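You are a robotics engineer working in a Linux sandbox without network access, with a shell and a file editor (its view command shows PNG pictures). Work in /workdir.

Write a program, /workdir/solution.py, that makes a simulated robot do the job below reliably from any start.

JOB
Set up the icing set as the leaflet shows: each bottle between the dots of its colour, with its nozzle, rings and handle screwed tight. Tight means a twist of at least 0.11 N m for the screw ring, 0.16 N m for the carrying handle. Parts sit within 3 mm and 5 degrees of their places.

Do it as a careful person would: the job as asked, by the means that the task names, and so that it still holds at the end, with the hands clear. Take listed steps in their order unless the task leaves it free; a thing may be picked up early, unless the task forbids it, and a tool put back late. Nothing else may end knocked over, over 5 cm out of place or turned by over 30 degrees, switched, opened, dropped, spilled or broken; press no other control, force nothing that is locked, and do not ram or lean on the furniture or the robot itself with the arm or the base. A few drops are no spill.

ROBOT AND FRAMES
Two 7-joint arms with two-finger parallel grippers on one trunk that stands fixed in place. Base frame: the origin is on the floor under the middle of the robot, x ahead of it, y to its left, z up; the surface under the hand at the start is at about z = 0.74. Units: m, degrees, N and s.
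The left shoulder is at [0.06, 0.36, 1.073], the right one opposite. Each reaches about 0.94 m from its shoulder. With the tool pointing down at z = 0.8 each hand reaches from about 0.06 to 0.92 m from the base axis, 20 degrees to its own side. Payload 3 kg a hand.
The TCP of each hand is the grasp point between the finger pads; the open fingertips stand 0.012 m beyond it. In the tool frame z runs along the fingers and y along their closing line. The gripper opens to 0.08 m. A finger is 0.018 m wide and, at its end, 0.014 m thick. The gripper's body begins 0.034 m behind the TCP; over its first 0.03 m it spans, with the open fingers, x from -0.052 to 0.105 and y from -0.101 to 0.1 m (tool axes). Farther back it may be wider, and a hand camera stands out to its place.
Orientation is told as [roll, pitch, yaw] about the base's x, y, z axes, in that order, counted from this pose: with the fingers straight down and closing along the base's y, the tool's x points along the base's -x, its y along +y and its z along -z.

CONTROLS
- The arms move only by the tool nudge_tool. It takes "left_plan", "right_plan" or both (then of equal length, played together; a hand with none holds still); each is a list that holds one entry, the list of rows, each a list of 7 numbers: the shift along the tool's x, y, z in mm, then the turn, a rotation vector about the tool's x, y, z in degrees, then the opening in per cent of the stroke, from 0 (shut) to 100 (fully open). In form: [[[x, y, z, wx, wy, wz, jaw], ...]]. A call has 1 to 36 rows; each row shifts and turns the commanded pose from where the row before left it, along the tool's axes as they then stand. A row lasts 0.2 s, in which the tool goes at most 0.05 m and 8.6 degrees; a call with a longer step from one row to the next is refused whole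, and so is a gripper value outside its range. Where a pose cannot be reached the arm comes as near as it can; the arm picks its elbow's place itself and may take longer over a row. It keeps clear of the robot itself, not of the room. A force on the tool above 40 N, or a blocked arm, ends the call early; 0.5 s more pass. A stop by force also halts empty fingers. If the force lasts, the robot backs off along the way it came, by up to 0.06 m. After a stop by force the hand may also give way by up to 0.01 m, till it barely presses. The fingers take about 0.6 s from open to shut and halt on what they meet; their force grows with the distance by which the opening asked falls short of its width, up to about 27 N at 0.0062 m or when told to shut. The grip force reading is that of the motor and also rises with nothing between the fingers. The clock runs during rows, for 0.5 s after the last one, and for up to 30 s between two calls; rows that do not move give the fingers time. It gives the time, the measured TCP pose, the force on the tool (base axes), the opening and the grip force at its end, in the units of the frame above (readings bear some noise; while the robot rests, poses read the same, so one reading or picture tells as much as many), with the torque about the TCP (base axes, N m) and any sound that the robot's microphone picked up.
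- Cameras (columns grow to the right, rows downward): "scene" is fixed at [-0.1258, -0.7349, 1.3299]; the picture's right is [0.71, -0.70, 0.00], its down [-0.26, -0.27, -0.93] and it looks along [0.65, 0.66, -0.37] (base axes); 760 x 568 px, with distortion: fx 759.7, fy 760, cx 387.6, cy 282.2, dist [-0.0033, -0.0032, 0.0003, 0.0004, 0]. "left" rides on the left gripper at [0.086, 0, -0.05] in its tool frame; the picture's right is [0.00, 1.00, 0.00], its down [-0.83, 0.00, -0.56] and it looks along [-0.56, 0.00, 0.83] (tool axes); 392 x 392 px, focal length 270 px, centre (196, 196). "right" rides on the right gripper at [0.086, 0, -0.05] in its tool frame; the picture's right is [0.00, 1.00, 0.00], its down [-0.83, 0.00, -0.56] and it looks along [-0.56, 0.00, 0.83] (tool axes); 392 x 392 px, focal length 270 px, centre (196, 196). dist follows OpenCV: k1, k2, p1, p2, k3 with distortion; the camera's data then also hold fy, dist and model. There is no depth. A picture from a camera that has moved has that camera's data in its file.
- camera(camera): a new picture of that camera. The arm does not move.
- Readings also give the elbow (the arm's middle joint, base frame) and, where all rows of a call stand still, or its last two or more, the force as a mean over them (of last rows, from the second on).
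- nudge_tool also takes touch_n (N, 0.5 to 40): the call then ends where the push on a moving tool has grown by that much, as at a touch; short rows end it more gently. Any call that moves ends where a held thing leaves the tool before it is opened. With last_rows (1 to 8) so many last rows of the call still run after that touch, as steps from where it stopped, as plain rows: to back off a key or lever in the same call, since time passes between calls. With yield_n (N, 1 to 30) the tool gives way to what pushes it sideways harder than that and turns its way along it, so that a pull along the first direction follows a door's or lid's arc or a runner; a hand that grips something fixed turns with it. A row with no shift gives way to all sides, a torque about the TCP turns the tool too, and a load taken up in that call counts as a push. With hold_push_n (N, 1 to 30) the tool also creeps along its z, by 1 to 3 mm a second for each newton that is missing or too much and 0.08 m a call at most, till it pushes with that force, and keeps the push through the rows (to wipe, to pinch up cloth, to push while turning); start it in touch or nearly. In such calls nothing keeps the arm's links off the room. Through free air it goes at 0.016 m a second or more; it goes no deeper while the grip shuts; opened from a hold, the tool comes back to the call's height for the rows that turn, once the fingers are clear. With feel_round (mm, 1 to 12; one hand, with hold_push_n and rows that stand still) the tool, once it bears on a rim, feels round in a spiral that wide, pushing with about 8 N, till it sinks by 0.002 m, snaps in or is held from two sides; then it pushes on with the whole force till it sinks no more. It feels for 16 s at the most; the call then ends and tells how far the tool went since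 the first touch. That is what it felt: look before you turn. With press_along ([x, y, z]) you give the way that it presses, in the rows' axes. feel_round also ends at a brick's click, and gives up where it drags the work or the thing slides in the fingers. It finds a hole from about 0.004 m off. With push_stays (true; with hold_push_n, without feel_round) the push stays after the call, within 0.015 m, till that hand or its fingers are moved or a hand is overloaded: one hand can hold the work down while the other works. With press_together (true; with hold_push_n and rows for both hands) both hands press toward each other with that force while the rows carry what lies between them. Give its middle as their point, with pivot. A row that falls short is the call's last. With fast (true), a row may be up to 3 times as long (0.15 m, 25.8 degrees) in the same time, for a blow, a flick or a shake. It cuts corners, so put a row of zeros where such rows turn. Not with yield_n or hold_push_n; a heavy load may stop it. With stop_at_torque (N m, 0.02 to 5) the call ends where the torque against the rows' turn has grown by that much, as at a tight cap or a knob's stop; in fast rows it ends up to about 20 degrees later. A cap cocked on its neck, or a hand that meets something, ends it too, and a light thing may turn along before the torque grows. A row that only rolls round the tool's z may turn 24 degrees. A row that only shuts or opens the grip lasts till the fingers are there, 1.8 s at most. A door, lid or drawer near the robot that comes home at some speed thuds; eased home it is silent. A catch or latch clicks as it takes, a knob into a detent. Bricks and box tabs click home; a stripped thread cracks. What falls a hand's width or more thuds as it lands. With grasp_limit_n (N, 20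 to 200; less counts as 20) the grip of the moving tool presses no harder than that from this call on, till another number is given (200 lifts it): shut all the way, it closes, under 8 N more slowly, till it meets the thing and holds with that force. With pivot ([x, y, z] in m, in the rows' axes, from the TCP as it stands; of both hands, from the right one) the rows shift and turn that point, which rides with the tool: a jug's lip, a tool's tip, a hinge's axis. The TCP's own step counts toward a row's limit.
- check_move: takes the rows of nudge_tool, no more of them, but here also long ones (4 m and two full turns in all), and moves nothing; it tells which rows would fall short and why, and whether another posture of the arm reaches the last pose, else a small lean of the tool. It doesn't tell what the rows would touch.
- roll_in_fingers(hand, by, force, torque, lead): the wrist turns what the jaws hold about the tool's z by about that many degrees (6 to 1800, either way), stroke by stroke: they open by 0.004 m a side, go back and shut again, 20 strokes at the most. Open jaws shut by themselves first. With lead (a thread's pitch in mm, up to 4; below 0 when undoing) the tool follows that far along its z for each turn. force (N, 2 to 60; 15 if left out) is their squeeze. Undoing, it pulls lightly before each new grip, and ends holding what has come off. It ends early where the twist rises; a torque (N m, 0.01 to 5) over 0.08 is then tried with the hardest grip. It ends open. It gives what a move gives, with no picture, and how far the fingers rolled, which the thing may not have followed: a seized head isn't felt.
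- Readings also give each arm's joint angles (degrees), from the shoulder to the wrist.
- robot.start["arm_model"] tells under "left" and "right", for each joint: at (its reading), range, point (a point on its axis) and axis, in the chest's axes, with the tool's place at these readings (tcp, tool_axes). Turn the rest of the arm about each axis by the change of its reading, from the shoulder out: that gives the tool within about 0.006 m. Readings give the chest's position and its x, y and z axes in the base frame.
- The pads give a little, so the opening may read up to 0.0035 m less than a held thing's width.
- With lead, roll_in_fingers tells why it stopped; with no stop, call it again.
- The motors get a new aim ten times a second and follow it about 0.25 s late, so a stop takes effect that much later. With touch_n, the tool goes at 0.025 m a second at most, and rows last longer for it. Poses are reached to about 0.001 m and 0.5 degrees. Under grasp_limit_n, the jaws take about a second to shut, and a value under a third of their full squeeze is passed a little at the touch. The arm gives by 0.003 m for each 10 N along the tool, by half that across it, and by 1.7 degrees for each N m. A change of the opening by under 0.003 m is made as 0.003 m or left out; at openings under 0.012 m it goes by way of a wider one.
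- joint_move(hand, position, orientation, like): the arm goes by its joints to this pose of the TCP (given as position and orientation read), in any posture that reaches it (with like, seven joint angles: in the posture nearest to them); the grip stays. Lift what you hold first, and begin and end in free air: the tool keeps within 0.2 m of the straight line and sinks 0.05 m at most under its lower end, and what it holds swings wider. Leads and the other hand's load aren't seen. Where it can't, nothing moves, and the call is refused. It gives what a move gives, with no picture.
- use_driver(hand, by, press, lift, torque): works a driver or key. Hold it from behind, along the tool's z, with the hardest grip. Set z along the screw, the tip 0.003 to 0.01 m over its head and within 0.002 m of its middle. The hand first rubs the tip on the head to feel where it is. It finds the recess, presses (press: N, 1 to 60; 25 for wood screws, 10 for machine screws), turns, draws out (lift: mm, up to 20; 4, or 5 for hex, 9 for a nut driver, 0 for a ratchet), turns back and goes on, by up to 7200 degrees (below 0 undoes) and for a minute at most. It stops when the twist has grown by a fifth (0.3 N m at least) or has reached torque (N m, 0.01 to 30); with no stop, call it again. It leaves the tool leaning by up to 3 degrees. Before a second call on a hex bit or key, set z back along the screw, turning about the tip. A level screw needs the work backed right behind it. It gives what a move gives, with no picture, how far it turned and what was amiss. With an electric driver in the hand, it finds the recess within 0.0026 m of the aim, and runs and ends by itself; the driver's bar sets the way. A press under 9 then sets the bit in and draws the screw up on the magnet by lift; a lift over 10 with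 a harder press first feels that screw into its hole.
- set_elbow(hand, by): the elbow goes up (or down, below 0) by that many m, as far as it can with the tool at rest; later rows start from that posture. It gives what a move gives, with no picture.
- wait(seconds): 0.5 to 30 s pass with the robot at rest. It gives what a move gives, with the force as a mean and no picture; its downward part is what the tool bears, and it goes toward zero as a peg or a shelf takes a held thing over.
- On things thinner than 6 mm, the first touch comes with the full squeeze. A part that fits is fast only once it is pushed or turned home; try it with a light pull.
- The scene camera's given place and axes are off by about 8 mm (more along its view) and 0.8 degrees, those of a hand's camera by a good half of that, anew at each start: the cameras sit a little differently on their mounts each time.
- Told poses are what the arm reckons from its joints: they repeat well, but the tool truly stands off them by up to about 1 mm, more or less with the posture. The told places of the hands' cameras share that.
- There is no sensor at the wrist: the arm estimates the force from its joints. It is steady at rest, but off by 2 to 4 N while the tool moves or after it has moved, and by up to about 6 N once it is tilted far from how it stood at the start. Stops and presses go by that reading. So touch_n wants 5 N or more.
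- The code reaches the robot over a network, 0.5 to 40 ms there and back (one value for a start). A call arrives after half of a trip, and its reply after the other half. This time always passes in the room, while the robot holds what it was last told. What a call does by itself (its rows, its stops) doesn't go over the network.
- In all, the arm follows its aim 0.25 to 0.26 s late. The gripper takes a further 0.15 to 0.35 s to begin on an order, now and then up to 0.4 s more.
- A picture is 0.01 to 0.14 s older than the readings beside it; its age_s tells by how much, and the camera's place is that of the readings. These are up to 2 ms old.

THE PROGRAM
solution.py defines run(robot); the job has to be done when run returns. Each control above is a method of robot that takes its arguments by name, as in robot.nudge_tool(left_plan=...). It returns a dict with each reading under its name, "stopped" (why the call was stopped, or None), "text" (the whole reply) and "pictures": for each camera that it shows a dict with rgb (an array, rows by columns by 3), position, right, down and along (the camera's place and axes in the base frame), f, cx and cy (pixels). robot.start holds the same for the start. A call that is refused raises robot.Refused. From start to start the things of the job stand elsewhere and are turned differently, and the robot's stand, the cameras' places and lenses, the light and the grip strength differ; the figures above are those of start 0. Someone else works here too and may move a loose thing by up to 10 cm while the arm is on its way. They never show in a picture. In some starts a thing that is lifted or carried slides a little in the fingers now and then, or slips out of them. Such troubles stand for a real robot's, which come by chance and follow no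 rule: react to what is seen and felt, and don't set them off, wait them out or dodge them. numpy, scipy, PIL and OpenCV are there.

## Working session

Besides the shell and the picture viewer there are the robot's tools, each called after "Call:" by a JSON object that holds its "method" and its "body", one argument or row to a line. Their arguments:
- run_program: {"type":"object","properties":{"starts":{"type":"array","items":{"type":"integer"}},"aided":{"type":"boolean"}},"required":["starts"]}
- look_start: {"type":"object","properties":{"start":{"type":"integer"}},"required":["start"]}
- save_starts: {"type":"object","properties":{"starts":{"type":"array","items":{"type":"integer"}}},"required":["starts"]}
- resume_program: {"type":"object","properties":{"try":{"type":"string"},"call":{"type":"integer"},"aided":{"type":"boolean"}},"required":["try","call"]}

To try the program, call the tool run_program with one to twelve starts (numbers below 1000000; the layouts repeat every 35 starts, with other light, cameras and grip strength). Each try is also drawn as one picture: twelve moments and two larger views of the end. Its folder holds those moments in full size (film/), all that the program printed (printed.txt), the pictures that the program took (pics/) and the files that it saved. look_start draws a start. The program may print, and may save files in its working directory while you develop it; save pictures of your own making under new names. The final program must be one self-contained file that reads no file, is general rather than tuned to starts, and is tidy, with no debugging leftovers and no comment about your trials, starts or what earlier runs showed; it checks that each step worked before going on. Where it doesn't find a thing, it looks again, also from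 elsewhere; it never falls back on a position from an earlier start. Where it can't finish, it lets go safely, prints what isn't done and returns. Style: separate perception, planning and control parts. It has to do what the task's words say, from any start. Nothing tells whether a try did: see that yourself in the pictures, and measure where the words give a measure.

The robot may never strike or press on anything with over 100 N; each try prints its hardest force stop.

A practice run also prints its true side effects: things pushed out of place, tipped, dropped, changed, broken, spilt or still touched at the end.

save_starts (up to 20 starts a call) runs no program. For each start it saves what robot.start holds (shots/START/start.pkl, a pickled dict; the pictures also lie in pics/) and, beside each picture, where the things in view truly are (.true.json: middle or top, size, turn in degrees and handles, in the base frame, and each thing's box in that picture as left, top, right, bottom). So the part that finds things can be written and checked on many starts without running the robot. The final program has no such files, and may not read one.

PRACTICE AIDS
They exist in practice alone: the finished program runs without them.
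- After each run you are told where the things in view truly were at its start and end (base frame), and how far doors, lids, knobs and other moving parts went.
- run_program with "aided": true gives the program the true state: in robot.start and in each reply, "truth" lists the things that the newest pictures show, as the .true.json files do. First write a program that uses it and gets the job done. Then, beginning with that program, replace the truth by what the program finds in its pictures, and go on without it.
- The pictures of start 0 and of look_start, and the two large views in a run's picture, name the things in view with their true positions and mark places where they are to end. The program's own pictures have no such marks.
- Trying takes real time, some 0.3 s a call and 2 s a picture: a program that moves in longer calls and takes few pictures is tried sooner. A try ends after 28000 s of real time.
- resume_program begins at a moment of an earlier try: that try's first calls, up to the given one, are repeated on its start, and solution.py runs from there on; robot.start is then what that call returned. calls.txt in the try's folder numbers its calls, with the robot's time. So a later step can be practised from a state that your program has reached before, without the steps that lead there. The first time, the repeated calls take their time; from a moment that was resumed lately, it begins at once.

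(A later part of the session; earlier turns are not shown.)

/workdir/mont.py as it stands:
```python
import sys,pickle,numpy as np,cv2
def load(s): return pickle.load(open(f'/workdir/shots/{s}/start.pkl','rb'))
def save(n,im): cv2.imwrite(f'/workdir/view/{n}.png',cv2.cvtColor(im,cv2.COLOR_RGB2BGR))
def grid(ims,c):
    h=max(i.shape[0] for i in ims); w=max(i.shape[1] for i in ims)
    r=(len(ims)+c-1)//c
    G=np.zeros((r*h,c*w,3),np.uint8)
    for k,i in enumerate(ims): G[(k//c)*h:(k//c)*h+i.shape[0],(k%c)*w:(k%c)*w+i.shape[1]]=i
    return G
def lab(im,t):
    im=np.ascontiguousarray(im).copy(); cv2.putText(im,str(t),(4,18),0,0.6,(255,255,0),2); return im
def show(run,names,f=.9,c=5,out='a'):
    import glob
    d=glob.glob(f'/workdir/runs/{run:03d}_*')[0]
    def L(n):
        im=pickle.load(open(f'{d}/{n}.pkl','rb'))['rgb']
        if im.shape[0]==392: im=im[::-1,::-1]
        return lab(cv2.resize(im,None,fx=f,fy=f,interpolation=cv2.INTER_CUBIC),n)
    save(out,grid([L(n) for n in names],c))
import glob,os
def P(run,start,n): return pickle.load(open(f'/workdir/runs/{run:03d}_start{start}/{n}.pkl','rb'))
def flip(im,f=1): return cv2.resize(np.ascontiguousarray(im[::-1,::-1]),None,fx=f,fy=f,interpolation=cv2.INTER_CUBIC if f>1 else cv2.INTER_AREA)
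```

```bash
cd /workdir; sed -n 331,630p src/p7_ctrl.py; cat dev/tail.py
```

```text
                continue
            take = (part.pose @ before.inverse() @ move.take if part.kind.name == "bottle" or not is_upright(before)
                    else move.take.shifted(part.pose.p - before.p))
            room = Obstacles(scene, arm.side, part).clearance(take, move.grasp.opening, retreat=Planner.HOVER)
            if take.gap(move.take)[0] < 0.006 and room > 0.0015 and strain(arm.side, take) < np.inf:
                arm.close_in(part, move.grasp, take)
                return arm, move
            move = replan()
        raise Setback(f"the {part.name} was not where it had been seen")

    def take(self, part, move, replan):
        arm, move = self.approach(part, move, replan)
        arm.shut_on(part)
        arm.straight(arm.aim.shifted(0.03 * UP))
        return arm, move

    def placing_pose(self, arm, near, goal):
        """The tool pose close to near that puts the held part's base and axis on a goal."""
        part, grip = arm.load
        R = Rotation.from_rotvec(turn_between(near.R @ grip.axis, goal.axis)).as_matrix() @ near.R
        if part.kind.name == "bottle":
            sideways = goal.R.T @ R @ grip.R[:, 0]
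            R = turn(goal.axis, -wrap(bearing(sideways), 90)) @ R
        return Pose(goal.p - R @ grip.p, R)

    def set_down(self, arm, near, goal):
        """Puts the held part on the table."""
        part = arm.load[0]
        self.travel(arm, self.placing_pose(arm, near, goal).shifted(0.04 * UP))
        self.measure_grip(arm)
        place = self.placing_pose(arm, near, goal)
        arm.straight(place.shifted(0.035 * UP))
        arm.feel(place.shifted(-0.008 * UP), 6)
        part.pose = place @ arm.load[1]
        arm.withdraw()
        if not is_upright(goal):
            part.lose()

    def hand_over(self, giver, move):
        """Holds a part out for the other hand, which takes it over. Returns that hand and its move."""
        part, onward = giver.load[0], move.onward
        taker = self.arms[onward.side]
        self.travel(giver, self.placing_pose(giver, move.place, move.goal))
        taker.jaw = onward.grasp.opening
        self.go(taker, onward.take.backed(Planner.HOVER))
        self.measure_grip(giver)
        giver.straight(self.placing_pose(giver, move.place, move.goal))
        taker.close_in(part, onward.grasp, onward.take)
        taker.shut_on(part)
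        giver.withdraw()
        return taker, onward

    def relay(self, part, move):
        """Brings a part to a bare place, from where it is easier to take."""
        arm, move = self.take(part, move, lambda: self.planner.plan_relay(part))
        if move.onward:
            arm, move = self.hand_over(arm, move)
        self.set_down(arm, move.place, move.goal)

    def clear_round(self, part):
        """Moves the handle away if it crowds a part. Returns whether it did."""
        handle = self.scene.handle
        if (part is handle or handle.pose is None or handle.seated
                or np.linalg.norm((handle.pose @ HANDLE.points - part.middle)[:, :2], axis=1).min() > 0.12):
            return False
        move = self.planner.plan_relay(handle)
        if move:
            self.relay(handle, move)
        return move is not None

    def fetch(self, part, goal, straight=False):
        """Takes a part with a hand that can bring it to a goal, by way of a bare place if need be."""
        def direct():
            return self.planner.plan(part, [(0, goal)], straight) if part.pose.axis[2] > 0.5 else None

        for _ in range(5):
            if part.pose is None:
                self.search(part)
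            move = direct()
            if move and move.cost < 3.3:
                return self.take(part, move, direct)
            detour = self.planner.plan_relay(part)
            if (detour is None or detour.cost > 3) and self.clear_round(part):
                continue
            if move and (detour is None or detour.cost + 1.5 > move.cost):
                return self.take(part, move, direct)
            self.relay(part, detour)
        raise Setback(f"the {part.name} could not be brought within reach")

    def insert(self, arm, move, locate, depth, gap):
        """Lowers the held part onto the goal that locate measures in a view; it goes in by depth."""
        part = arm.load[0]
        self.travel(arm, self.placing_pose(arm, move.place, move.goal).shifted((depth + gap) * UP))
        for _ in range(3):
            goal = locate(self.measure_grip(arm))
            place = self.placing_pose(arm, move.place, goal)
            arm.straight(place.shifted((depth + 0.005) * UP))
            arm.feel(place.shifted(-0.005 * UP), 6)
            if part.pose.p[2] - goal.p[2] > 0.0027:
                arm.feel_round(4)
            if part.pose.p[2] - goal.p[2] < 0.003:
                return goal
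            arm.straight(place.shifted((depth + gap) * UP))
        raise Setback(f"the {part.name} would not go in")

    def sits_at(self, arm, part, goal, slack):
        """Whether a part is seen at a goal, from where the hand is or else from other sides."""
        views = [arm.look()]
        for swing in (45, -45, None):
            fit = self.scene.measure(part, goal, views, 0.0015)
            if fit.support > Scene.SEEN and fit.pose.gap(goal)[0] < slack:
                part.pose = fit.pose
                return True
            if swing:
                views += self.look_at(arm, goal @ part.shape.middle, 0.22, swing, 55)
        return False

    def seat(self, part, goal, locate, depth, gap):
        """Puts a part into its socket and checks that it sits there."""
        arm, move = self.fetch(part, goal)
        goal = self.insert(arm, move, locate, depth, gap)
        arm.withdraw()
        if not self.sits_at(arm, part, goal, 0.004):
            part.lose()
            raise Setback(f"the {part.name} was not seen in its place")
        part.seated = True

    def start_thread(self, part, goal, locate, depth):
        """Puts a part on its thread and leaves the open fingers round it, in line with the thread."""
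        arm, move = self.fetch(part, goal, straight=True)
        self.insert(arm, move, locate, depth, 0.012)
        arm.release()
        part.seated, self.turned[part] = True, 0
        arm.straight(Pose(part.pose.p + move.grasp.height * UP, move.place.R))
        return arm

    def is_engaged(self, part, seat):
        """Whether a part has been turned on the thread that leads to a seat, and is still there."""
        return self.turned[part] > 0 and part.pose is not None and part.pose.gap(seat)[0] < 0.012

    def resume_thread(self, part):
        """Brings open fingers round a part that is on its thread already."""
        def direct():
            return self.planner.plan(part, [(0, part.pose)], straight=True)

        return self.approach(part, direct(), direct)[0]

    def tighten(self, arm, part, seat):
        """Turns a part until it stops twice at the torque; undoes it if that comes too early or not at all."""
        thread, stops = self.THREADS[part.kind.name], 0
        while stops < 2 and self.turned[part] < 1.6 * thread.travel:
            turned, stopped = arm.roll(120 if stops else 720, thread.torque, thread.lead)
            self.turned[part] += max(turned, 20)
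            stops = stops + 1 if stopped else 0
        run_down = stops == 2 and self.turned[part] > 0.5 * thread.travel
        if not run_down:
            arm.roll(-min(self.turned.pop(part) + 360, 1800), 2 * thread.torque, -thread.lead)
            part.lose()
        else:
            part.pose = seat
        arm.withdraw()
        arm.unwind()
        if not run_down:
            raise Setback(f"the {part.name} did not run down its thread")
        if not self.sits_at(arm, part, seat, 0.005):
            raise Setback(f"the {part.name} was not seen in its place")
        part.seated = True
        self.tight.add(part)

    # The leaflet's steps

    def measure_caddy(self, view):
        if not self.scene.confirm_caddy([view]):
            self.doubt_caddy("caddy")

    def measure_bottle(self, colour, view):
        if not self.scene.confirm(self.scene.bottles[colour], [view]):
            self.doubt_caddy(f"{colour} bottle")

    def seat_bottle(self, colour):
        def locate(view):
            self.measure_caddy(view)
            return self.scene.pocket(colour)

        self.seat(self.scene.bottles[colour], self.scene.pocket(colour), locate, CADDY_HEIGHT - POCKET_FLOOR, 0.04)

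    def seat_nozzle(self, colour):
        def locate(view):
            self.measure_bottle(colour, view)
            return self.scene.on_neck(colour, NECK_TOP - SPIGOT)

        self.seat(self.scene.nozzles[colour], self.scene.on_neck(colour, NECK_TOP - SPIGOT), locate, SPIGOT, 0.022)

    def screw_ring(self, colour):
        def locate(view):
            self.measure_bottle(colour, view)
            return scene.on_neck(colour, RING_START)

        scene, ring = self.scene, self.ring_on.get(colour)
        if self.is_engaged(ring, scene.on_neck(colour, RING_SEAT)):
            arm = self.resume_thread(ring)
        else:
            goal = scene.on_neck(colour, RING_START)
            self.ring_on.pop(colour, None)
            ring = min((ring for ring in scene.rings if ring not in self.ring_on.values()),
                       key=lambda ring: np.linalg.norm(ring.pose.p - goal.p) if ring.pose else np.inf)
            self.ring_on[colour] = ring
            arm = self.start_thread(ring, goal, locate, 0.0365)
        self.tighten(arm, ring, scene.on_neck(colour, RING_SEAT))

    def screw_handle(self):
        def locate(view):
            self.measure_caddy(view)
            return scene.on_stud(HANDLE_START)

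        scene, handle = self.scene, self.scene.handle
        arm = (self.resume_thread(handle) if self.is_engaged(handle, scene.on_stud(0)) else
               self.start_thread(handle, scene.on_stud(HANDLE_START), locate, 0.009))
        self.tighten(arm, handle, scene.on_stud(0))

    # The whole job

    def open_stages(self):
        """What is still to do, stage by stage in the leaflet's order; each step is (what is amiss, its action)."""
        scene = self.scene
        stages = [
            [(f"the {c} bottle is not in its pocket", partial(self.seat_bottle, c))
             for c in COLOURS if not scene.bottles[c].seated],
            [(f"the {c} bottle has no nozzle", partial(self.seat_nozzle, c))
             for c in COLOURS if not scene.nozzles[c].seated],
            [(f"the {c} bottle has no tight ring", partial(self.screw_ring, c))
             for c in COLOURS if self.ring_on.get(c) not in self.tight],
            [("the handle is not tight on the caddy", self.screw_handle)] if scene.handle not in self.tight else []]
        return [stage for stage in stages if stage]

    def put_aside(self, arm):
        """Stands the held part on a bare place, or else lays it back as it was."""
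        landing = self.planner.landing(arm.side, arm.load[0], arm.grasp)
        self.set_down(arm, *(landing[1:] if landing else arm.origin))

    def free_hands(self):
        """Puts down what a hand still holds and draws the fingers clear."""
        for arm in self.arms.values():
            if arm.load:
                arm.check_hold()
        for arm in sorted(self.arms.values(), key=lambda arm: arm.load is not None):
            if arm.load and not self.arms[OTHER[arm.side]].load:
                self.put_aside(arm)
            elif arm.grasp:
                arm.withdraw()

    def prepare(self):
        """Frees the hands and finds whatever is unknown, in doubt or has been dropped."""
        self.free_hands()
        if not self.overview:
            self.survey()
        if self.caddy_in_doubt:
            self.search_caddy()
        for part in self.scene.parts:
            if part.pose is None and part.last_seen is not None:
                self.search(part)

    def let_go(self):
        """Lowers what a hand could not put down until it touches, and opens the fingers."""
        for arm in self.arms.values():
            if arm.load:
                arm.feel(arm.aim.shifted((TABLE - arm.aim.p[2]) * UP), 6)
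                arm.withdraw()

    def finish(self):
        self.free_hands()
        for arm in self.arms.values():
            self.park(arm)

    def attempt(self, action):
        try:
            action()
            return True
        except (Setback, self.robot.Refused) as setback:
            print(f"Setback: {setback}.")
            return False

    def perform(self):
        """Works through the stages in order, trying each step several times. Returns what is left undone."""
        tries = Counter()
        while self.open_stages() and any(self.attempt(self.prepare) for _ in range(3)):
            amiss, action = min(self.open_stages()[0], key=lambda step: tries[step[0]])
            if tries[amiss] == self.ATTEMPTS:
                break
            tries[amiss] += 1
            self.attempt(action)
        any(self.attempt(action) for action in (self.finish, self.finish, lambda: (self.let_go(), self.finish())))
        return [amiss for stage in self.open_stages() for amiss, _ in stage]


def run(robot):
    undone = Job(robot).perform()
    print("Not done: " + "; ".join(undone) + "." if undone else "The icing set is assembled.")


# ======================= development harness =======================
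import os as _os
import pickle as _pk, time as _time, traceback as _tb, builtins as _bi
_LOG = []
class _D: truth = []; n = 0; calls = 0; t = 0; known = {}
def _log(*a):
    if not _LOG: _LOG.append(open('log.txt', 'w'))
    _LOG[0].write('%6.1f ' % _D.t + ' '.join(str(x) for x in a) + '\n'); _LOG[0].flush()
def print(*a):
    _log('PRINT', *a); _bi.print('%.0f' % _D.t, *a)
_r = lambda x, k=1: np.round(np.asarray(x, float), k).tolist()
def _true(key, m):
    c = [t for t in _D.truth if key in t['name']]
    return min(c, key=lambda t: np.linalg.norm(m - t['centre'])) if c else None
def _cmp(kind, colour, pose):
    key = {'ring': 'screw', 'handle': 'handle', 'rack': 'rack'}.get(kind.name, colour)
    m = pose @ vec(0, 0, {'ring': .007, 'rack': .013}.get(kind.name, kind.shape.height / 2)); t = _true(key, m)
    s = 'at %s tilt %.1f' % (_r(m, 4), angle_between(pose.axis, UP))
    if t: s += ' err %s tilt %d' % (_r((m - t['centre']) * 1e3), t['tilt']) + (' yaw %.1f' % wrap(bearing(pose.R[:, 0]) - t['yaw'], 90) if kind.name == 'bottle' else '')
    return s
class _Robot:
    def __init__(s, r): s._r = r; s.start = r.start; s.Refused = r.Refused; _D.truth = r.start.get('truth') or []; _D.t = r.start.get('time', 0)
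    def __getattr__(s, name):
        def f(**k):
            _D.calls += 1; r = getattr(s._r, name)(**k); _D.t = r.get('time', _D.t)
            if r.get('truth'): _D.truth = r['truth']
            if name == 'camera':
                _D.last = (r['pictures'][k['camera']], k['camera']); return r
            h = k.get('hand') or ('left' if 'left_plan' in k else 'right'); o = {a: b for a, b in k.items() if 'plan' not in a and a not in ('hand', 'press_along')}
            if name != 'check_move':
                _log('  #%d' % _D.calls, name[:5], h[0], len(k[h + '_plan'][0]) if h + '_plan' in k else '', o or '', r[h + '_position'], _r(r[h + '_orientation'], 0), 'F', r[h + '_wrist_force'], 'op', r[h + '_opening'], 'j' + ','.join('%.0f' % x for x in r[h + '_joint angles']),
                     ('STOP ' + r['stopped'].replace('the force on the tool changed by as much as was asked', 'TOUCH|').split('|')[0][:160]) if r['stopped'] else '', {a: b for a, b in r.items() if not a.startswith(('left', 'right', 'chest', 'stopped')) and a not in ('text', 'time', 'truth', 'pictures')} or '')
            return r
        return f
_look = Arm.look
def _look2(s):
    v = _look(s); _D.n += 1; v.n = _D.n
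    _pk.dump(dict(pic=_D.last[0], tool=(s.pose.p, s.pose.R), opening=s.opening, mount=s.mount, side=s.side, truth=_D.truth, load=s.load and (s.load[0].kind.name, s.load[0].colour, s.load[1].p, s.load[1].R)), open('v%03d.pkl' % _D.n, 'wb'))
    _log('  #%d view %d' % (_D.calls, _D.n), s.side); _watch(); return v
Arm.look = _look2
def _watch():
    for t in _D.truth:
        if 'screw' in t['name']: continue
        k = t['name']; o = _D.known.get(k)
        if o and (np.linalg.norm(np.array(o['centre']) - t['centre']) > .004 or abs(o['tilt'] - t['tilt']) > 4): _log('    TRUE', k, t['centre'], 'yaw', t['yaw'], 'tilt', t['tilt'], 'was', o['centre'])
        _D.known[k] = t
_refit = Scene.measure; _D.quiet = 0
def _refit2(s, part, pose, views, *a, **k):
    f = _refit(s, part, pose, views, *a, **k)
    if not _D.quiet: _log('    refit', part.name, [v.n for v in views], 'sup %.2f seen %.2f' % (f.support, f.seen), 'moved', _r((f.pose.p - pose.p) * 1e3), _cmp(part.kind, part.colour, f.pose))
    return f
Scene.measure = _refit2
_cand = Scene.candidates
def _cand2(s, part, views, near=None):
    _D.quiet += 1; t0 = _time.time(); F = _cand(s, part, views, near); _D.quiet -= 1
    _log('    find', part.name, [v.n for v in views], '%.1fs' % (_time.time() - t0), *['| %.2f %s' % (f.support, _cmp(part.kind, part.colour, f.pose)) for f in F[:2]]); return F
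Scene.candidates = _cand2
_fh = fit_held
def fit_held(part, grip, view):
    f = _fh(part, grip, view); g = view.tool.inverse() @ f.pose
    _log('    held', part.name, view.n, 'sup %.2f' % f.support, 'base moved', _r((g.p - grip.p) * 1e3), 'turn', _r(Rotation.from_matrix(g.R @ grip.R.T).as_rotvec(degrees=True)), _cmp(part.kind, part.colour, f.pose)); return f
_fo = fit_outline
def fit_outline(shape, start, *a, **k):
    f = _fo(shape, start, *a, **k)
    if shape is CADDY: _log('    caddy sup %.2f seen %.2f' % (f.support, f.seen), _r((f.pose.p - start.p) * 1e3), _r(f.pose.p, 4), 'turn %.1f' % f.pose.gap(start)[1])
    return f
_feel = Arm.feel; _fr = Arm.feel_round
def _ins(s, arm, move, locate, *a, **k):
    def loc(v):
        _D.goal = locate(v); return _D.goal
    g = _insert(s, arm, move, loc, *a, **k); _log('    INSERTED', arm.load[0].name, _r((arm.load[0].pose.p - g.p) * 1e3)); return g
_insert = Job.insert; Job.insert = _ins
def _fr2(s, w):
    _log('    TOUCH', s.load[0].name, _r((s.load[0].pose.p - _D.goal.p) * 1e3)); return _fr(s, w)
Arm.feel_round = _fr2
_cal = calibrate
def calibrate(views, caddy):
    r = _cal(views, caddy); _log('    calibrate', r and (_r(r[0][:3] * 1e3), _r(np.degrees(r[0][3:]), 2), _r(r[1].p, 4)))
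    if r: _pk.dump(r[0], open('mount_%s.pkl' % _D.last[1], 'wb'))
    return r
_plan = Planner.plan
def _plan2(s, part, goals, *a, **k):
    t0 = _time.time(); m = _plan(s, part, goals, *a, **k)
    _log('    plan', part.name, '%.1fs' % (_time.time() - t0), m and (m.side, 'cost %.2f' % m.cost, vars(m.grasp), _r(m.take.p, 3), _r(posture(m.side, m.take), 2), _r(m.place.p, 3), _r(posture(m.side, m.place), 2))); return m
Planner.plan = _plan2
_ph = Planner.plan_handover
def _ph2(s, part, start):
    t0 = _time.time(); m = _ph(s, part, start)
    _log('    handover', part.name, '%.1fs' % (_time.time() - t0), m and (m.side, 'cost %.2f' % m.cost, vars(m.grasp), _r(m.goal.p, 3), _r(m.goal.axis, 2), _r(posture(m.side, m.place), 2), _r(posture(m.onward.side, m.onward.take), 2))); return m
Planner.plan_handover = _ph2
for _n in ('seat_bottle', 'seat_nozzle', 'screw_ring', 'screw_handle', 'survey', 'relay', 'search', 'search_caddy', 'put_aside', 'inspect', 'tighten', 'insert', 'set_down', 'take', 'hand_over', 'resume_thread'):
    def _w(f, n):
        def g(s, *a, **k):
            _log('==' if n[:2] in ('se', 'sc', 'su') else '--', n, *[getattr(x, 'name', x) for x in a if isinstance(x, (str, Part))]); return f(s, *a, **k)
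        return g
    setattr(Job, _n, _w(getattr(Job, _n), _n))
def _dump(s, why):
    sc = s.scene; _D.dumps = getattr(_D, 'dumps', 0) + 1
    f = lambda p: p and (p.p, p.R)
    _pk.dump(dict(caddy=f(sc.caddy), leaflet=f(sc.leaflet), table=sc.table, parts=[(f(p.pose), p.seated) for p in [sc.rack] + sc.parts]), open('scene%02d.pkl' % _D.dumps, 'wb')); _log('    DUMP', _D.dumps, why)
def _w2(f, n):
    def g(s, *a, **k):
        _dump(s, n); return f(s, *a, **k)
    return g
Job.relay = _w2(Job.relay, 'relay'); Job.search = _w2(Job.search, 'search')
_unf = Arm.unfold
def _unf2(s):
    d = wrap(s.wrist - posture(s.side, s.pose)[3])
    if abs(d) > 50: _log('    WRIST off', s.side, '%.0f' % d)
    return _unf(s)
Arm.unfold = _unf2
_run = run
def run(robot):
    t0 = _time.time()
    try: _run(_Robot(robot))
    except Exception: _log(_tb.format_exc()); _bi.print(_tb.format_exc()[-700:])
    _bi.print('sim %.0f real %.0f calls %d views %d' % (_D.t, _time.time() - t0, _D.calls, _D.n))
```

```bash
cd /workdir; cat dev/lib.py dev/t_v.py dev/t_plan.py dev/ed.py; ./L 16 11 0 130 220 | grep -v "^ *[0-9.]* *#" | head -80
```

```text
import sys,glob; sys.path.insert(0,'/workdir')
from mont import *
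for f in sorted(glob.glob('/workdir/src/p*.py')): exec(compile(open(f).read(),f,'exec'))
R0=np.diag([-1.,1,-1])
S11=[35,38,43,47,49,55,60,61,62,69]
def toolof(S,h): return Pose(S[h+'_position'],Rotation.from_euler('xyz',S[h+'_orientation'],degrees=True).as_matrix()@R0)
def handof(p):
    S=p['state']; return min(('left','right'),key=lambda h:np.linalg.norm(np.array(S[h+'_position'])-p['position']))
def mkview(p,cal):
    h=handof(p); S=p['state']; v=View(p,toolof(S,h),S[h+'_opening'],cal[:6] if h=='left' else cal[6:12]); v.truth=p.get('truth'); v.hand=h; return v
def draw(v,items,f=3,crop=None,gamma=.7):
    im=cv2.resize((255*(v.rgb/255)**gamma).astype(np.uint8),None,fx=f,fy=f,interpolation=cv2.INTER_CUBIC); U=[]
    for k,(sh,pose) in enumerate(items):
        X,N=sh.outline(pose,v); uv=(v.project(pose@X)+.5)*f-.5; U.append(uv)
        for u in uv:
            if 0<=u[0]<392*f-1 and 0<=u[1]<392*f-1: im[int(round(u[1])),int(round(u[0]))]=(255,0,0); im[int(round(u[1])),min(int(round(u[0]))+1,392*f-1)]=(255,255,0)
    if crop:
        c=(np.vstack(U).min(0)+np.vstack(U).max(0))/2; im=cv2.getRectSubPix(im,(crop,crop),(float(round(c[0]))+.5,float(round(c[1]))+.5))
    return np.ascontiguousarray(im[::-1,::-1])
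def true_poses(truth):
    out=[]
    for t in truth:
        n=t['name']; c=np.array(t['centre'])
        sh=BOTTLE if 'bottle' in n else RING if 'ring' in n else HANDLE if 'handle' in n else NOZZLE if 'nozzle' in n and 'rack' not in n else None
        if sh is None or t['tilt']>5: continue
        out.append((n,sh,Pose(vec(c[0],c[1],t['foot_top_z'][0]),turn(UP,t['yaw']))))
    return out
def V(run,start,n):
    d=P(run,start,'v%03d'%n); m=d['mount']
    if not np.any(m):
        f='/workdir/runs/%03d_start%d/mount_%s.pkl'%(run,start,d['side'])
        if os.path.exists(f): m=pickle.load(open(f,'rb'))
    v=View(d['pic'],Pose(*d['tool']),d['opening'],m); v.truth=d['truth']; v.n=n; v.side=d['side']; v.load=d['load']; return v
def sheet(run,start,ns,f=1.0,c=4,out='a'):
    save(out,grid([lab(flip(P(run,start,'v%03d'%n)['pic']['rgb'],f),n) for n in ns],c))
def tr(v,key): return [t for t in v.truth if key in t['name']]
from lib import *
ims=[]
for a in sys.argv[2:]:
    s,n=map(int,a.split(':')); ims.append(lab(flip(P(int(sys.argv[1]),s,'v%03d'%n)['pic']['rgb'],1),a))
save('a',grid(ims,3))
from lib import *
import json,time
def scene_of(n):
    T=json.load(open(f'/workdir/shots/{n}/pics/000_scene.true.json'))['things']; S=Scene(); rings=list(S.rings)
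    S.table=np.array([[.3,-.4],[.99,-.4],[.99,.7],[.3,.7]])
    for t in T:
        nm=t['name']; c=np.array(t['centre']); base=Pose(vec(c[0],c[1],t['foot_top_z'][0]),turn(UP,t['yaw']))
        if 'caddy' in nm: S.caddy=Pose(base.p,turn(UP,t['yaw']-90))
        elif 'leaflet' in nm: R=turn(UP,t['yaw']+90); S.leaflet=Pose(base.p-R[:,0]*.0965,R)
        elif 'rack' in nm: S.rack.pose=base
        elif 'bottle' in nm: S.bottles[nm.split()[0]].pose=base
        elif 'nozzle' in nm: [p for p in S.nozzles.values() if p.colour in nm][0].pose=Pose(base.p)
        elif 'ring' in nm: rings.pop().pose=Pose(base.p)
        elif 'handle' in nm: S.handle.pose=Pose(base.p) if t['tilt']<5 else None; S.ht=t
    return S
def d(m): return m and '%s%.1f/%d'%(m.side[0],m.cost,m.grasp.angle)
if __name__=='__main__':
  for n in map(int,sys.argv[1:]):
    S=scene_of(n); Pl=Planner(S); out=[]; t0=time.time()
    if any(p.pose is None for p in S.parts if p is not S.handle) or S.caddy is None or S.leaflet is None: print(n,'missing'); continue
    def step(part,goal,straight=False):
        m=Pl.plan(part,[(0,goal)],straight); s=d(m)
        if m is None or m.cost>3:
            r=Pl.plan_relay(part); m2=r and Pl.plan(part,[(0,goal)],straight,r.goal); s='[%s|%s+%s]'%(s,d(r),d(m2))
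        out.append(s); part.pose=goal; part.seated=True
    for c in COLOURS: step(S.bottles[c],S.pocket(c))
    for c in COLOURS: step(S.nozzles[c],S.on_neck(c,NECK_TOP-SPIGOT))
    for c in COLOURS: step(min([r for r in S.rings if not r.seated],key=lambda r:np.linalg.norm(r.pose.p-S.bottles[c].pose.p)),S.on_neck(c,RING_SEAT),True)
    if S.handle.pose: step(S.handle,S.on_stud(0),True)
    print(n,'%.0fs'%(time.time()-t0),*out,flush=True)
def sub(f,a,b,n=1):
    f='/workdir/'+f; s=open(f).read(); assert s.count(a)>=1,(f,a); assert n==0 or s.count(a)==n,(f,a,s.count(a)); open(f,'w').write(s.replace(a,b))
def between(f,a,b,new):
    f='/workdir/'+f; s=open(f).read(); assert s.count(a)==1,(f,a,s.count(a)); i=s.index(a); j=s.index(b,i+1); open(f,'w').write(s[:i]+new+s[j:])
 0.0 == survey
 17.5 calibrate ([1.3,-2.1,6.6],[-0.11,0.3,0.01],[0.5519,0.1923,0.7402])
 35.5 calibrate ([-0.6,1.1,6.8],[0.07,-0.29,-0.25],[0.5527,0.1904,0.7403])
 35.5 find rack [1,2,3,4,5,6,7,8,9,10,11] 2.8s | 0.83 at [0.7841,-0.0191,0.7512] tilt 0.2 err [1.1,0.9,-1.8] tilt 0
 35.5 find pink bottle [1,2,3,4,5,6,7,8,9,10,11] 2.5s | 0.78 at [0.7284,0.3177,0.7889] tilt 0.2 err [0.4,0.7,-0.1] tilt 0 yaw 0.3 | 0.03 at [0.5466,0.2479,0.7997] tilt 0.1 err [-181.4,-69.1,10.7] tilt 0 yaw -8.8
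 35.5 find green bottle [1,2,3,4,5,6,7,8,9,10,11] 7.7s | 0.71 at [0.7106,0.3946,0.7885] tilt 0.5 err [0.6,1.6,-0.5] tilt 0 yaw -2.3 | 0.26 at [0.7303,0.4117,0.7619] tilt 89.5 err [20.3,18.7,-27.1] tilt 0 yaw -28.9
 35.5 find chocolate bottle [1,2,3,4,5,6,7,8,9,10,11] 2.4s | 0.79 at [0.6376,0.5588,0.7888] tilt 0.0 err [-1.4,1.8,-0.2] tilt 0 yaw -0.4 | 0.14 at [0.5989,0.1639,0.8] tilt 0.1 err [-40.1,-393.1,11.0] tilt 0 yaw -14.9
 35.5 find handle [1,2,3,4,5,6,7,8,9,10,11] 1.0s | 0.94 at [0.793,-0.1025,0.8205] tilt 0.2 err [4.0,-0.5,-3.5] tilt 0 | 0.00 at [0.7768,0.0656,0.8225] tilt 0.0 err [-12.2,167.6,-1.5] tilt 0
 35.5 find ring [1,2,3,4,5,6,7,8,9,10,11] 5.6s | 0.90 at [0.5232,-0.0228,0.745] tilt 0.0 err [-0.8,1.2,-2.0] tilt 0 | 0.84 at [0.6283,-0.1072,0.745] tilt 0.0 err [0.3,0.8,-2.0] tilt 0
 35.5 find ring [1,2,3,4,5,6,7,8,9,10,11] 5.4s | 0.84 at [0.6283,-0.1072,0.745] tilt 0.0 err [0.3,0.8,-2.0] tilt 0 | 0.77 at [0.7,0.1168,0.7448] tilt 0.0 err [1.0,-0.2,-2.2] tilt 0
 35.5 find ring [1,2,3,4,5,6,7,8,9,10,11] 7.9s | 0.77 at [0.7,0.1168,0.7448] tilt 0.0 err [1.0,-0.2,-2.2] tilt 0 | 0.57 at [0.7,0.1167,0.7465] tilt 180.0 err [1.0,-0.3,-0.5] tilt 0
 35.5 find gold nozzle [1,2,3,4,5,6,7,8,9,10,11] 1.7s | 0.83 at [0.7776,0.0655,0.7656] tilt 0.0 err [0.6,0.5,-1.4] tilt 0 | 0.00 at [0.781,0.0109,0.7656] tilt 0.0 err [4.0,-54.1,-1.4] tilt 0
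 35.5 find blue nozzle [1,2,3,4,5,6,7,8,9,10,11] 1.5s | 0.81 at [0.781,0.0108,0.7656] tilt 0.0 err [0.0,0.8,-1.4] tilt 0 | 0.81 at [0.781,0.0109,0.7656] tilt 0.0 err [-0.0,0.9,-1.4] tilt 0
 35.5 find silver nozzle [1,2,3,4,5,6,7,8,9,10,11] 20.2s | 0.72 at [0.7846,-0.043,0.7655] tilt 0.0 err [-0.4,2.0,-1.5] tilt 0 | 0.71 at [0.7848,-0.0432,0.7654] tilt 0.0 err [-0.2,1.8,-1.6] tilt 0
 35.5 == seat_bottle pink
 35.5 plan pink bottle 0.6s None
 35.5 plan pink bottle 0.5s None
 35.5 DUMP 1 relay
 35.5 -- relay pink bottle
 35.5 -- take pink bottle
 35.5 PRINT Setback: no way was found to take the pink bottle.
 35.5 DUMP 2 search
 35.5 == search pink bottle
 59.5 refit green bottle [12,13] sup 0.83 seen 1.00 moved [-1.1,0.5,0.1] at [0.7099,0.3948,0.7886] tilt 0.1 err [-0.1,1.8,-0.4] tilt 0 yaw -0.5
 59.5 refit ring [12,13] sup 0.97 seen 0.97 moved [-0.4,-0.1,-0.2] at [0.6996,0.1167,0.7446] tilt 0.0 err [0.6,-0.3,-2.4] tilt 0
 59.5 find pink bottle [12,13] 1.5s | 0.93 at [0.7278,0.3186,0.789] tilt 0.2 err [-0.2,1.6,-0.0] tilt 0 yaw 0.3
 59.5 == seat_bottle green
 59.5 plan green bottle 0.3s (left,cost 0.41,{height: 0.071,angle: 0,width: 0.0439,opening: 0.057,short: 0.0,risk: np.float64(0.0)},[0.71,0.395,0.81],[0.56,-0.6,37.56,99.86],[0.505,0.163,0.821],[0.4,0.0,22.94,33.84])
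 59.5 -- take green bottle
 62.6 refit pink bottle [14] sup 0.95 seen 0.87 moved [-0.6,-1.4,0.4] at [0.7272,0.3173,0.7894] tilt 0.2 err [-0.8,0.3,0.4] tilt 0 yaw -0.3
 62.6 refit ring [14] sup 0.96 seen 1.00 moved [-1.8,-0.9,0.1] at [0.6982,0.1158,0.7449] tilt 0.0 err [-0.8,-1.2,-2.1] tilt 0
 62.6 refit green bottle [14] sup 0.84 seen 1.00 moved [-1.1,-0.5,1.5] at [0.7097,0.3936,0.79] tilt 0.2 err [-0.3,0.6,1.0] tilt 0 yaw 0.2
 70.1 -- insert
 73.1 PRINT Setback: stopped in row 12 (left hand): the held thing left the tool; the commanded pose is now the measured one.
 76.5 DUMP 3 search
 76.5 == search green bottle
 80.0 TRUE pink icing bottle [0.771,0.32,0.791] yaw -175.0 tilt 40 was [0.728,0.317,0.789]
 80.0 TRUE green icing bottle [0.695,0.372,0.762] yaw -53.0 tilt 90 was [0.71,0.393,0.789]
 82.6 refit pink bottle [15,16] sup 0.22 seen 0.90 moved [1.5,1.4,-0.3] at [0.7292,0.3199,0.7887] tilt 0.2 err [-41.8,-0.1,-2.3] tilt 40 yaw 1.6
 82.6 find pink bottle [15,16] 9.8s | 0.44 at [0.7551,0.3222,0.7639] tilt 88.1 err [-15.9,2.2,-27.1] tilt 40 yaw -3.6 | 0.22 at [0.7292,0.321,0.7887] tilt 0.1 err [-41.8,1.0,-2.3] tilt 40 yaw -2.7
 82.6 refit ring [15,16] sup 0.95 seen 1.00 moved [-0.0,0.4,-0.6] at [0.7,0.1171,0.7442] tilt 0.0 err [1.0,0.1,-2.8] tilt 0
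 82.6 find green bottle [15,16] 5.9s | 0.86 at [0.6951,0.3746,0.7614] tilt 89.8 err [0.1,2.6,-0.6] tilt 90 yaw 20.0 | 0.56 at [0.6779,0.3617,0.7621] tilt 91.3 err [-17.1,-10.3,0.1] tilt 90 yaw 2.6
 82.6 == seat_bottle chocolate
 82.6 plan chocolate bottle 0.1s (left,cost 0.17,{height: 0.071,angle: 0,width: 0.0439,opening: 0.057,short: 0.0,risk: np.float64(0.0)},[0.638,0.559,0.811],[0.53,0.0,33.46,38.35],[0.601,0.167,0.821],[0.49,0.0,30.83,8.03]
 82.6 -- take chocolate bottle
 88.7 refit chocolate bottle [17] sup 0.94 seen 1.00 moved [0.6,-2.3,0.3] at [0.6385,0.5565,0.7892] tilt 0.3 err [-0.5,-0.5,0.2] tilt 0 yaw -0.3
 95.9 -- insert
 100.3 TRUE chocolate icing bottle [0.601,0.167,0.864] yaw -28.0 tilt 0 was [0.639,0.557,0.789]
 100.3 held chocolate bottle 18 sup 0.77 base moved [-0.7,0.2,-1.1] turn [0.2,-0.6,-0.1] at [0.6006,0.1669,0.8649] tilt 0.9 err [-0.4,-0.1,0.9] tilt 0 yaw 0.2
 100.3 caddy sup 0.64 seen 0.50 [-0.0,-0.9,0.7] [0.5518,0.1913,0.7409] turn 0.1
 100.3 caddy sup 0.64 seen 0.50 [-0.0,-0.2,0.7] [0.5518,0.1913,0.7409] turn 0.1
 103.1 TOUCH chocolate bottle [1.3,-0.4,23.0]
 123.0 INSERTED chocolate bottle [2.6,-0.7,0.3]
 125.6 TRUE chocolate icing bottle [0.603,0.165,0.799] yaw -27.0 tilt 0 was [0.601,0.167,0.864]
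 125.6 refit chocolate bottle [19] sup 0.87 seen 0.88 moved [2.3,-0.4,-0.6] at [0.6029,0.1652,0.7994] tilt 0.1 err [-0.1,0.2,0.4] tilt 0 yaw 0.6
 125.6 == seat_bottle pink
 125.6 plan pink bottle 0.1s (left,cost 0.33,{height: 0.071,angle: 0,width: 0.0439,opening: 0.057,short: 0.0,risk: np.float64(0.0)},[0.728,0.319,0.811],[0.58,0.2,40.59,-12.04],[0.55,0.246,0.822],[0.42,-0.02,24.35,74.78])
 125.6 -- take pink bottle
 127.9 refit green bottle [20] sup 0.88 seen 1.00 moved [-0.4,-1.4,2.3] at [0.6946,0.3733,0.7627] tilt 91.0 err [-0.4,1.3,0.7] tilt 90 yaw -3.8
 127.9 refit pink bottle [20] sup 0.20 seen 1.00 moved [-0.5,1.6,0.3] at [0.7272,0.3204,0.7892] tilt 0.2 err [-43.8,0.4,-1.8] tilt 40 yaw -4.0
 127.9 find pink bottle [20] 0.9s | 0.32 at [0.7527,0.3207,0.765] tilt 86.1 err [-18.3,0.7,-26.0] tilt 40 yaw 5.7 | 0.21 at [0.7274,0.3203,0.7894] tilt 0.3 err [-43.6,0.3,-1.6] tilt 40 yaw -4.7
 127.9 DUMP 4 search
 127.9 == search pink bottle
```

```bash
cd /workdir; ls runs/016_start11 | head -30; ls runs/016_start11/film; cat runs/016_start11/printed.txt | head -40
```

```text
calls.txt
film
film.png
log.txt
mount_left.pkl
mount_right.pkl
pics
printed.txt
scene01.pkl
scene02.pkl
scene03.pkl
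scene04.pkl
scene05.pkl
scene06.pkl
scene07.pkl
scene08.pkl
scene09.pkl
scene10.pkl
scene11.pkl
scene12.pkl
scene13.pkl
scene14.pkl
scene15.pkl
scene16.pkl
scene17.pkl
scene18.pkl
scene19.pkl
scene20.pkl
scene21.pkl
scene22.pkl
00_0s.png
01_23s.png
02_67s.png
03_95s.png
04_138s.png
05_177s.png
06_245s.png
07_306s.png
08_383s.png
09_475s.png
10_626s.png
11_766s.png
36 Setback: no way was found to take the pink bottle.
73 Setback: stopped in row 12 (left hand): the held thing left the tool; the commanded pose is now the measured one.
198 Setback: the pink bottle was not found.
276 Setback: the green bottle was not where it had been seen.
330 Setback: the pink bottle was not found.
407 Setback: the green bottle was not where it had been seen.
460 Setback: the pink bottle was not found.
537 Setback: the green bottle was not where it had been seen.
595 Setback: the pink bottle was not found.
673 Setback: the green bottle was not where it had been seen.
727 Setback: the pink bottle was not found.
761 Setback: the fingers met something on the way to the green bottle.
766 Not done: the pink bottle is not in its pocket; the green bottle is not in its pocket; the pink bottle has no nozzle; the green bottle has no nozzle; the chocolate bottle has no nozzle; the pink bottle has no tight ring; the green bottle has no tight ring; the chocolate bottle has no tight ring; the handle is not tight on the caddy.
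sim 766 real 1154 calls 426 views 186
```

```bash
cd /workdir/dev; python t_v.py 16 11:12 11:13 11:14 11:15 11:16 11:20; ./../L 16 11 59 80 200 | grep "#"
```

```text
 59.5 #28 nudge l 10 [0.7182,0.3254,0.9744] [0.0,19.0,-39.0] F [1.4,-1.6,0.8] op 0.0802 
 62.6 #30 nudge l 10 [0.7096,0.3948,0.911] [0.0,-0.0,-96.0] F [0.0,-1.7,1.6] op 0.057 
 64.0 #32 nudge l 3 [0.7097,0.3933,0.8515] [0.0,0.0,-94.0] F [1.0,-0.8,2.0] op 0.057 
 67.3 #33 nudge l 14 {touch_n: 12} [0.7098,0.3932,0.8127] [0.0,-0.0,-94.0] F [-0.9,-0.5,2.1] op 0.057 
 69.0 #34 nudge l 1 [0.7098,0.3933,0.8128] [0.0,-0.0,-94.0] F [-0.7,-1.0,1.8] op 0.0437 
 70.1 #35 nudge l 3 [0.7096,0.3929,0.842] [0.0,-0.0,-94.0] F [-0.7,-1.2,-3.0] op 0.0437 
 73.1 #36 nudge l 21 [0.6098,0.2815,0.9271] [0.0,0.0,-76.0] F [1.7,-0.9,-0.1] op 0.0084 STOP stopped in row 12 (left hand): the held thing left the tool; the commanded pose is now the measured one {he
 73.8 #37 nudge l 1 [0.61,0.2811,0.9272] [0.0,0.0,-76.0] F [1.3,-0.8,-0.1] op 0.0 
 75.2 #38 nudge l 1 [0.61,0.2812,0.9271] [0.0,0.0,-76.0] F [1.4,-0.8,-0.1] op 0.0574 
 76.5 #39 nudge l 4 [0.6098,0.2817,1.0276] [0.0,0.0,-76.0] F [1.5,0.3,-2.1] op 0.0574 
 80.0 #40 nudge l 15 [0.5976,0.2772,0.9742] [0.0,19.0,17.0] F [2.1,-1.9,1.9] op 0.0802 
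```

View /workdir/view/a.png

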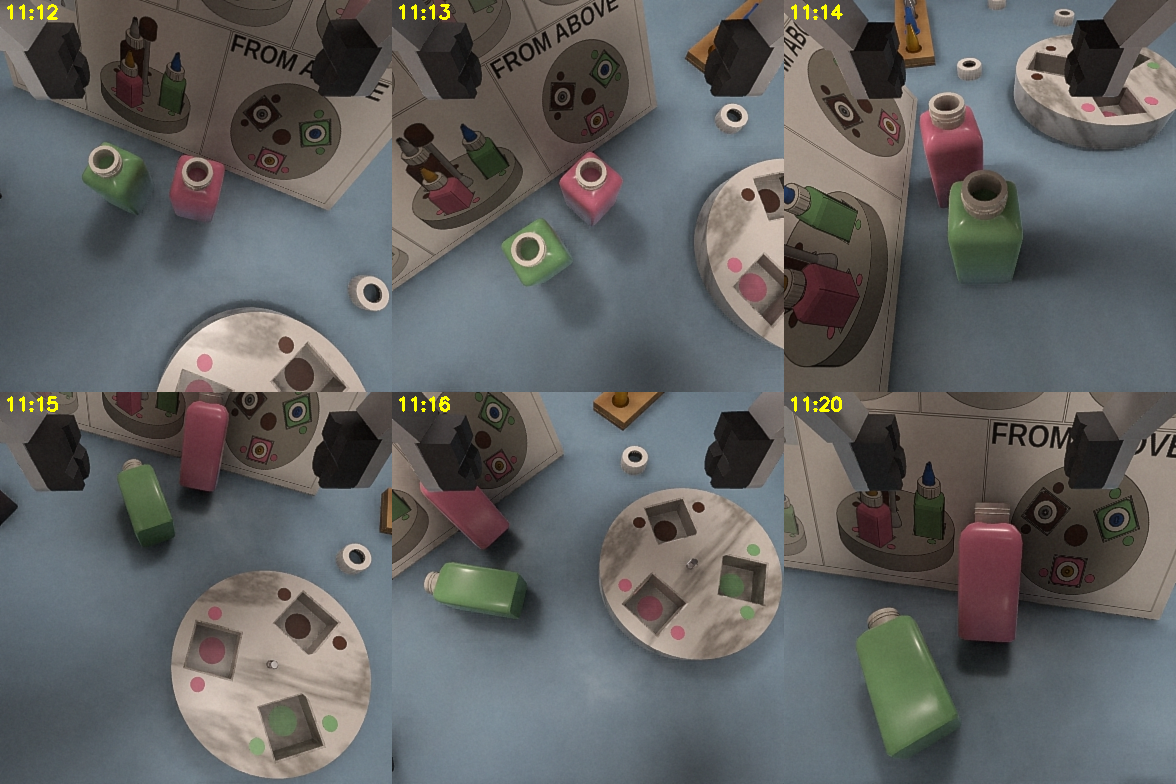

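```bash
cd /workdir; for s in 13 20 26 27 33; do echo "== $s"; cat runs/016_start$s/printed.txt | cut -c1-150 | head -14; done; ./L 16 13 660 690 200 | head -30
```

```text
== 13
677 Setback: the left arm fell short.
971 Setback: the handle did not run down its thread.
1249 The icing set is assembled.
sim 1249 real 2177 calls 409 views 71
== 20
230 Setback: stopped in row 3 (right hand): the held thing left the tool; the commanded pose is now the measured one.
390 Setback: the fingers did not close on the ring.
832 The icing set is assembled.
sim 832 real 1499 calls 247 views 54
== 26
105 Setback: stopped in row 4 (left hand): the held thing left the tool; the commanded pose is now the measured one.
818 The icing set is assembled.
sim 818 real 1440 calls 239 views 52
== 27
479 Setback: stopped in row 14 (left hand): the held thing left the tool; the commanded pose is now the measured one.
702 Setback: stopped in row 3 (left hand): the held thing left the tool; the commanded pose is now the measured one.
1010 Setback: the handle did not run down its thread.
1053 Setback: no way was found to take the handle.
1124 Setback: no way was found to take the handle.
1196 Setback: no way was found to take the handle.
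1268 Setback: no way was found to take the handle.
1311 Not done: the handle is not tight on the caddy.
sim 1311 real 2441 calls 393 views 71
== 33
824 Setback: the handle did not run down its thread.
919 Setback: the handle was not found.
991 Setback: the handle was not found.
1066 Setback: the handle was not found.
1084 Setback: stopped in row 12 (left hand): the arm was blocked; the commanded pose is now the measured one.
1094 Setback: stopped in row 11 (left hand): the arm was blocked (forearm on something outside); the commanded pose is now the measured one.
1103 Setback: stopped in row 11 (left hand): the arm was blocked (forearm on something outside); the commanded pose is now the measured one.
1104 Setback: stopped in row 2 (left hand): the arm was blocked; the commanded pose is now the measured one.
1105 Setback: stopped in row 2 (left hand): the arm was blocked (forearm on something outside); the commanded pose is now the measured one.
1107 Setback: stopped in row 2 (left hand): the arm was blocked (forearm on something outside); the commanded pose is now the measured one.
1107 Not done: the handle is not tight on the caddy.
sim 1107 real 1853 calls 444 views 100
 661.8 #201 nudge l 14 {touch_n: 12} [0.4834,-0.1173,0.7568] [0.0,2.0,-92.0] F [-0.8,0.1,-0.6] op 0.0251 
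 662.9 #202 nudge l 1 [0.4834,-0.1174,0.7568] [0.0,2.0,-92.0] F [-1.0,0.0,-0.4] op 0.0093 
 664.0 #203 nudge l 3 [0.4832,-0.117,0.7867] [0.0,2.0,-92.0] F [0.1,0.8,-3.5] op 0.0093 
 664.0 == set_down
 669.2 #204 nudge l 22 [0.3999,-0.1007,0.8772] [-167.0,90.0,63.0] F [0.1,4.0,0.0] op 0.0093 
 669.2 TRUE carrying handle [0.401,-0.099,0.85] yaw 163.0 tilt 1 was [0.482,-0.144,0.754]
 669.2 held handle 50 sup 0.82 base moved [0.3,-0.7,-2.5] turn [-0.0,-1.8,-0.2] at [0.3998,-0.0993,0.8507] tilt 1.6 err [-1.2,-0.3,0.7] tilt 1
 670.1 #206 nudge l 1 [0.3999,-0.1022,0.8716] [-172.0,88.0,58.0] F [-0.2,2.7,-0.2] op 0.0093 
 673.4 #207 nudge l 15 {touch_n: 6} [0.4,-0.1026,0.8376] [-172.0,88.0,58.0] F [0.0,2.4,0.4] op 0.0093 STOP stopped in row 14 (left hand): TOUCH 
 674.6 #208 nudge l 1 [0.4,-0.1026,0.8375] [-172.0,88.0,58.0] F [0.0,2.1,0.2] op 0.0251 
 675.7 #209 nudge l 4 [0.3679,-0.1394,0.8356] [-172.0,88.0,58.0] F [-0.4,2.4,0.7] op 0.0251 
 676.7 #210 nudge l 2 [0.3682,-0.1393,0.8357] [-172.0,88.0,58.0] F [-0.5,2.4,0.6] op 0.0251 
 676.7 PRINT Setback: the left arm fell short.
 676.7 == screw_handle
 676.7 plan handle 0.2s (left,cost 0.01,{height: 0.131,angle: 0,width: 0.0307,opening: 0.05,short: 0.0,risk: np.float64(0.0)},[0.4,-0.1,0.871],[0.48,-0.0,36.33,46.4],[0.54,0.084,0.912],[0.47,-0.0,39.9
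 676.7 -- take handle
 681.5 #211 nudge l 20 [0.3998,-0.0996,0.9715] [0.0,-0.0,-100.0] F [0.2,-1.7,-2.0] op 0.0502 
 681.5 TRUE carrying handle [0.403,-0.097,0.81] yaw 163.0 tilt 0 was [0.401,-0.099,0.85]
 681.5 refit handle [51] sup 0.78 seen 1.00 moved [3.7,3.7,-0.9] at [0.4036,-0.0967,0.8091] tilt 0.3 err [0.6,0.3,-0.9] tilt 0
 682.8 #213 nudge l 3 [0.4037,-0.0961,0.9102] [0.0,-0.0,-100.0] F [-0.1,-0.5,-1.2] op 0.0502 
 686.1 #214 nudge l 14 {touch_n: 12} [0.4042,-0.0962,0.8691] [0.0,-0.0,-100.0] F [-0.8,-0.4,-1.6] op 0.0502 
 687.8 #215 nudge l 1 [0.4042,-0.0962,0.8692] [0.0,-0.0,-100.0] F [-0.5,-0.4,-1.7] op 0.0307 
 688.9 #216 nudge l 3 [0.4041,-0.0955,0.8995] [0.0,-0.0,-100.0] F [-0.3,-0.5,-2.5] op 0.0307 
 688.9 -- insert
```

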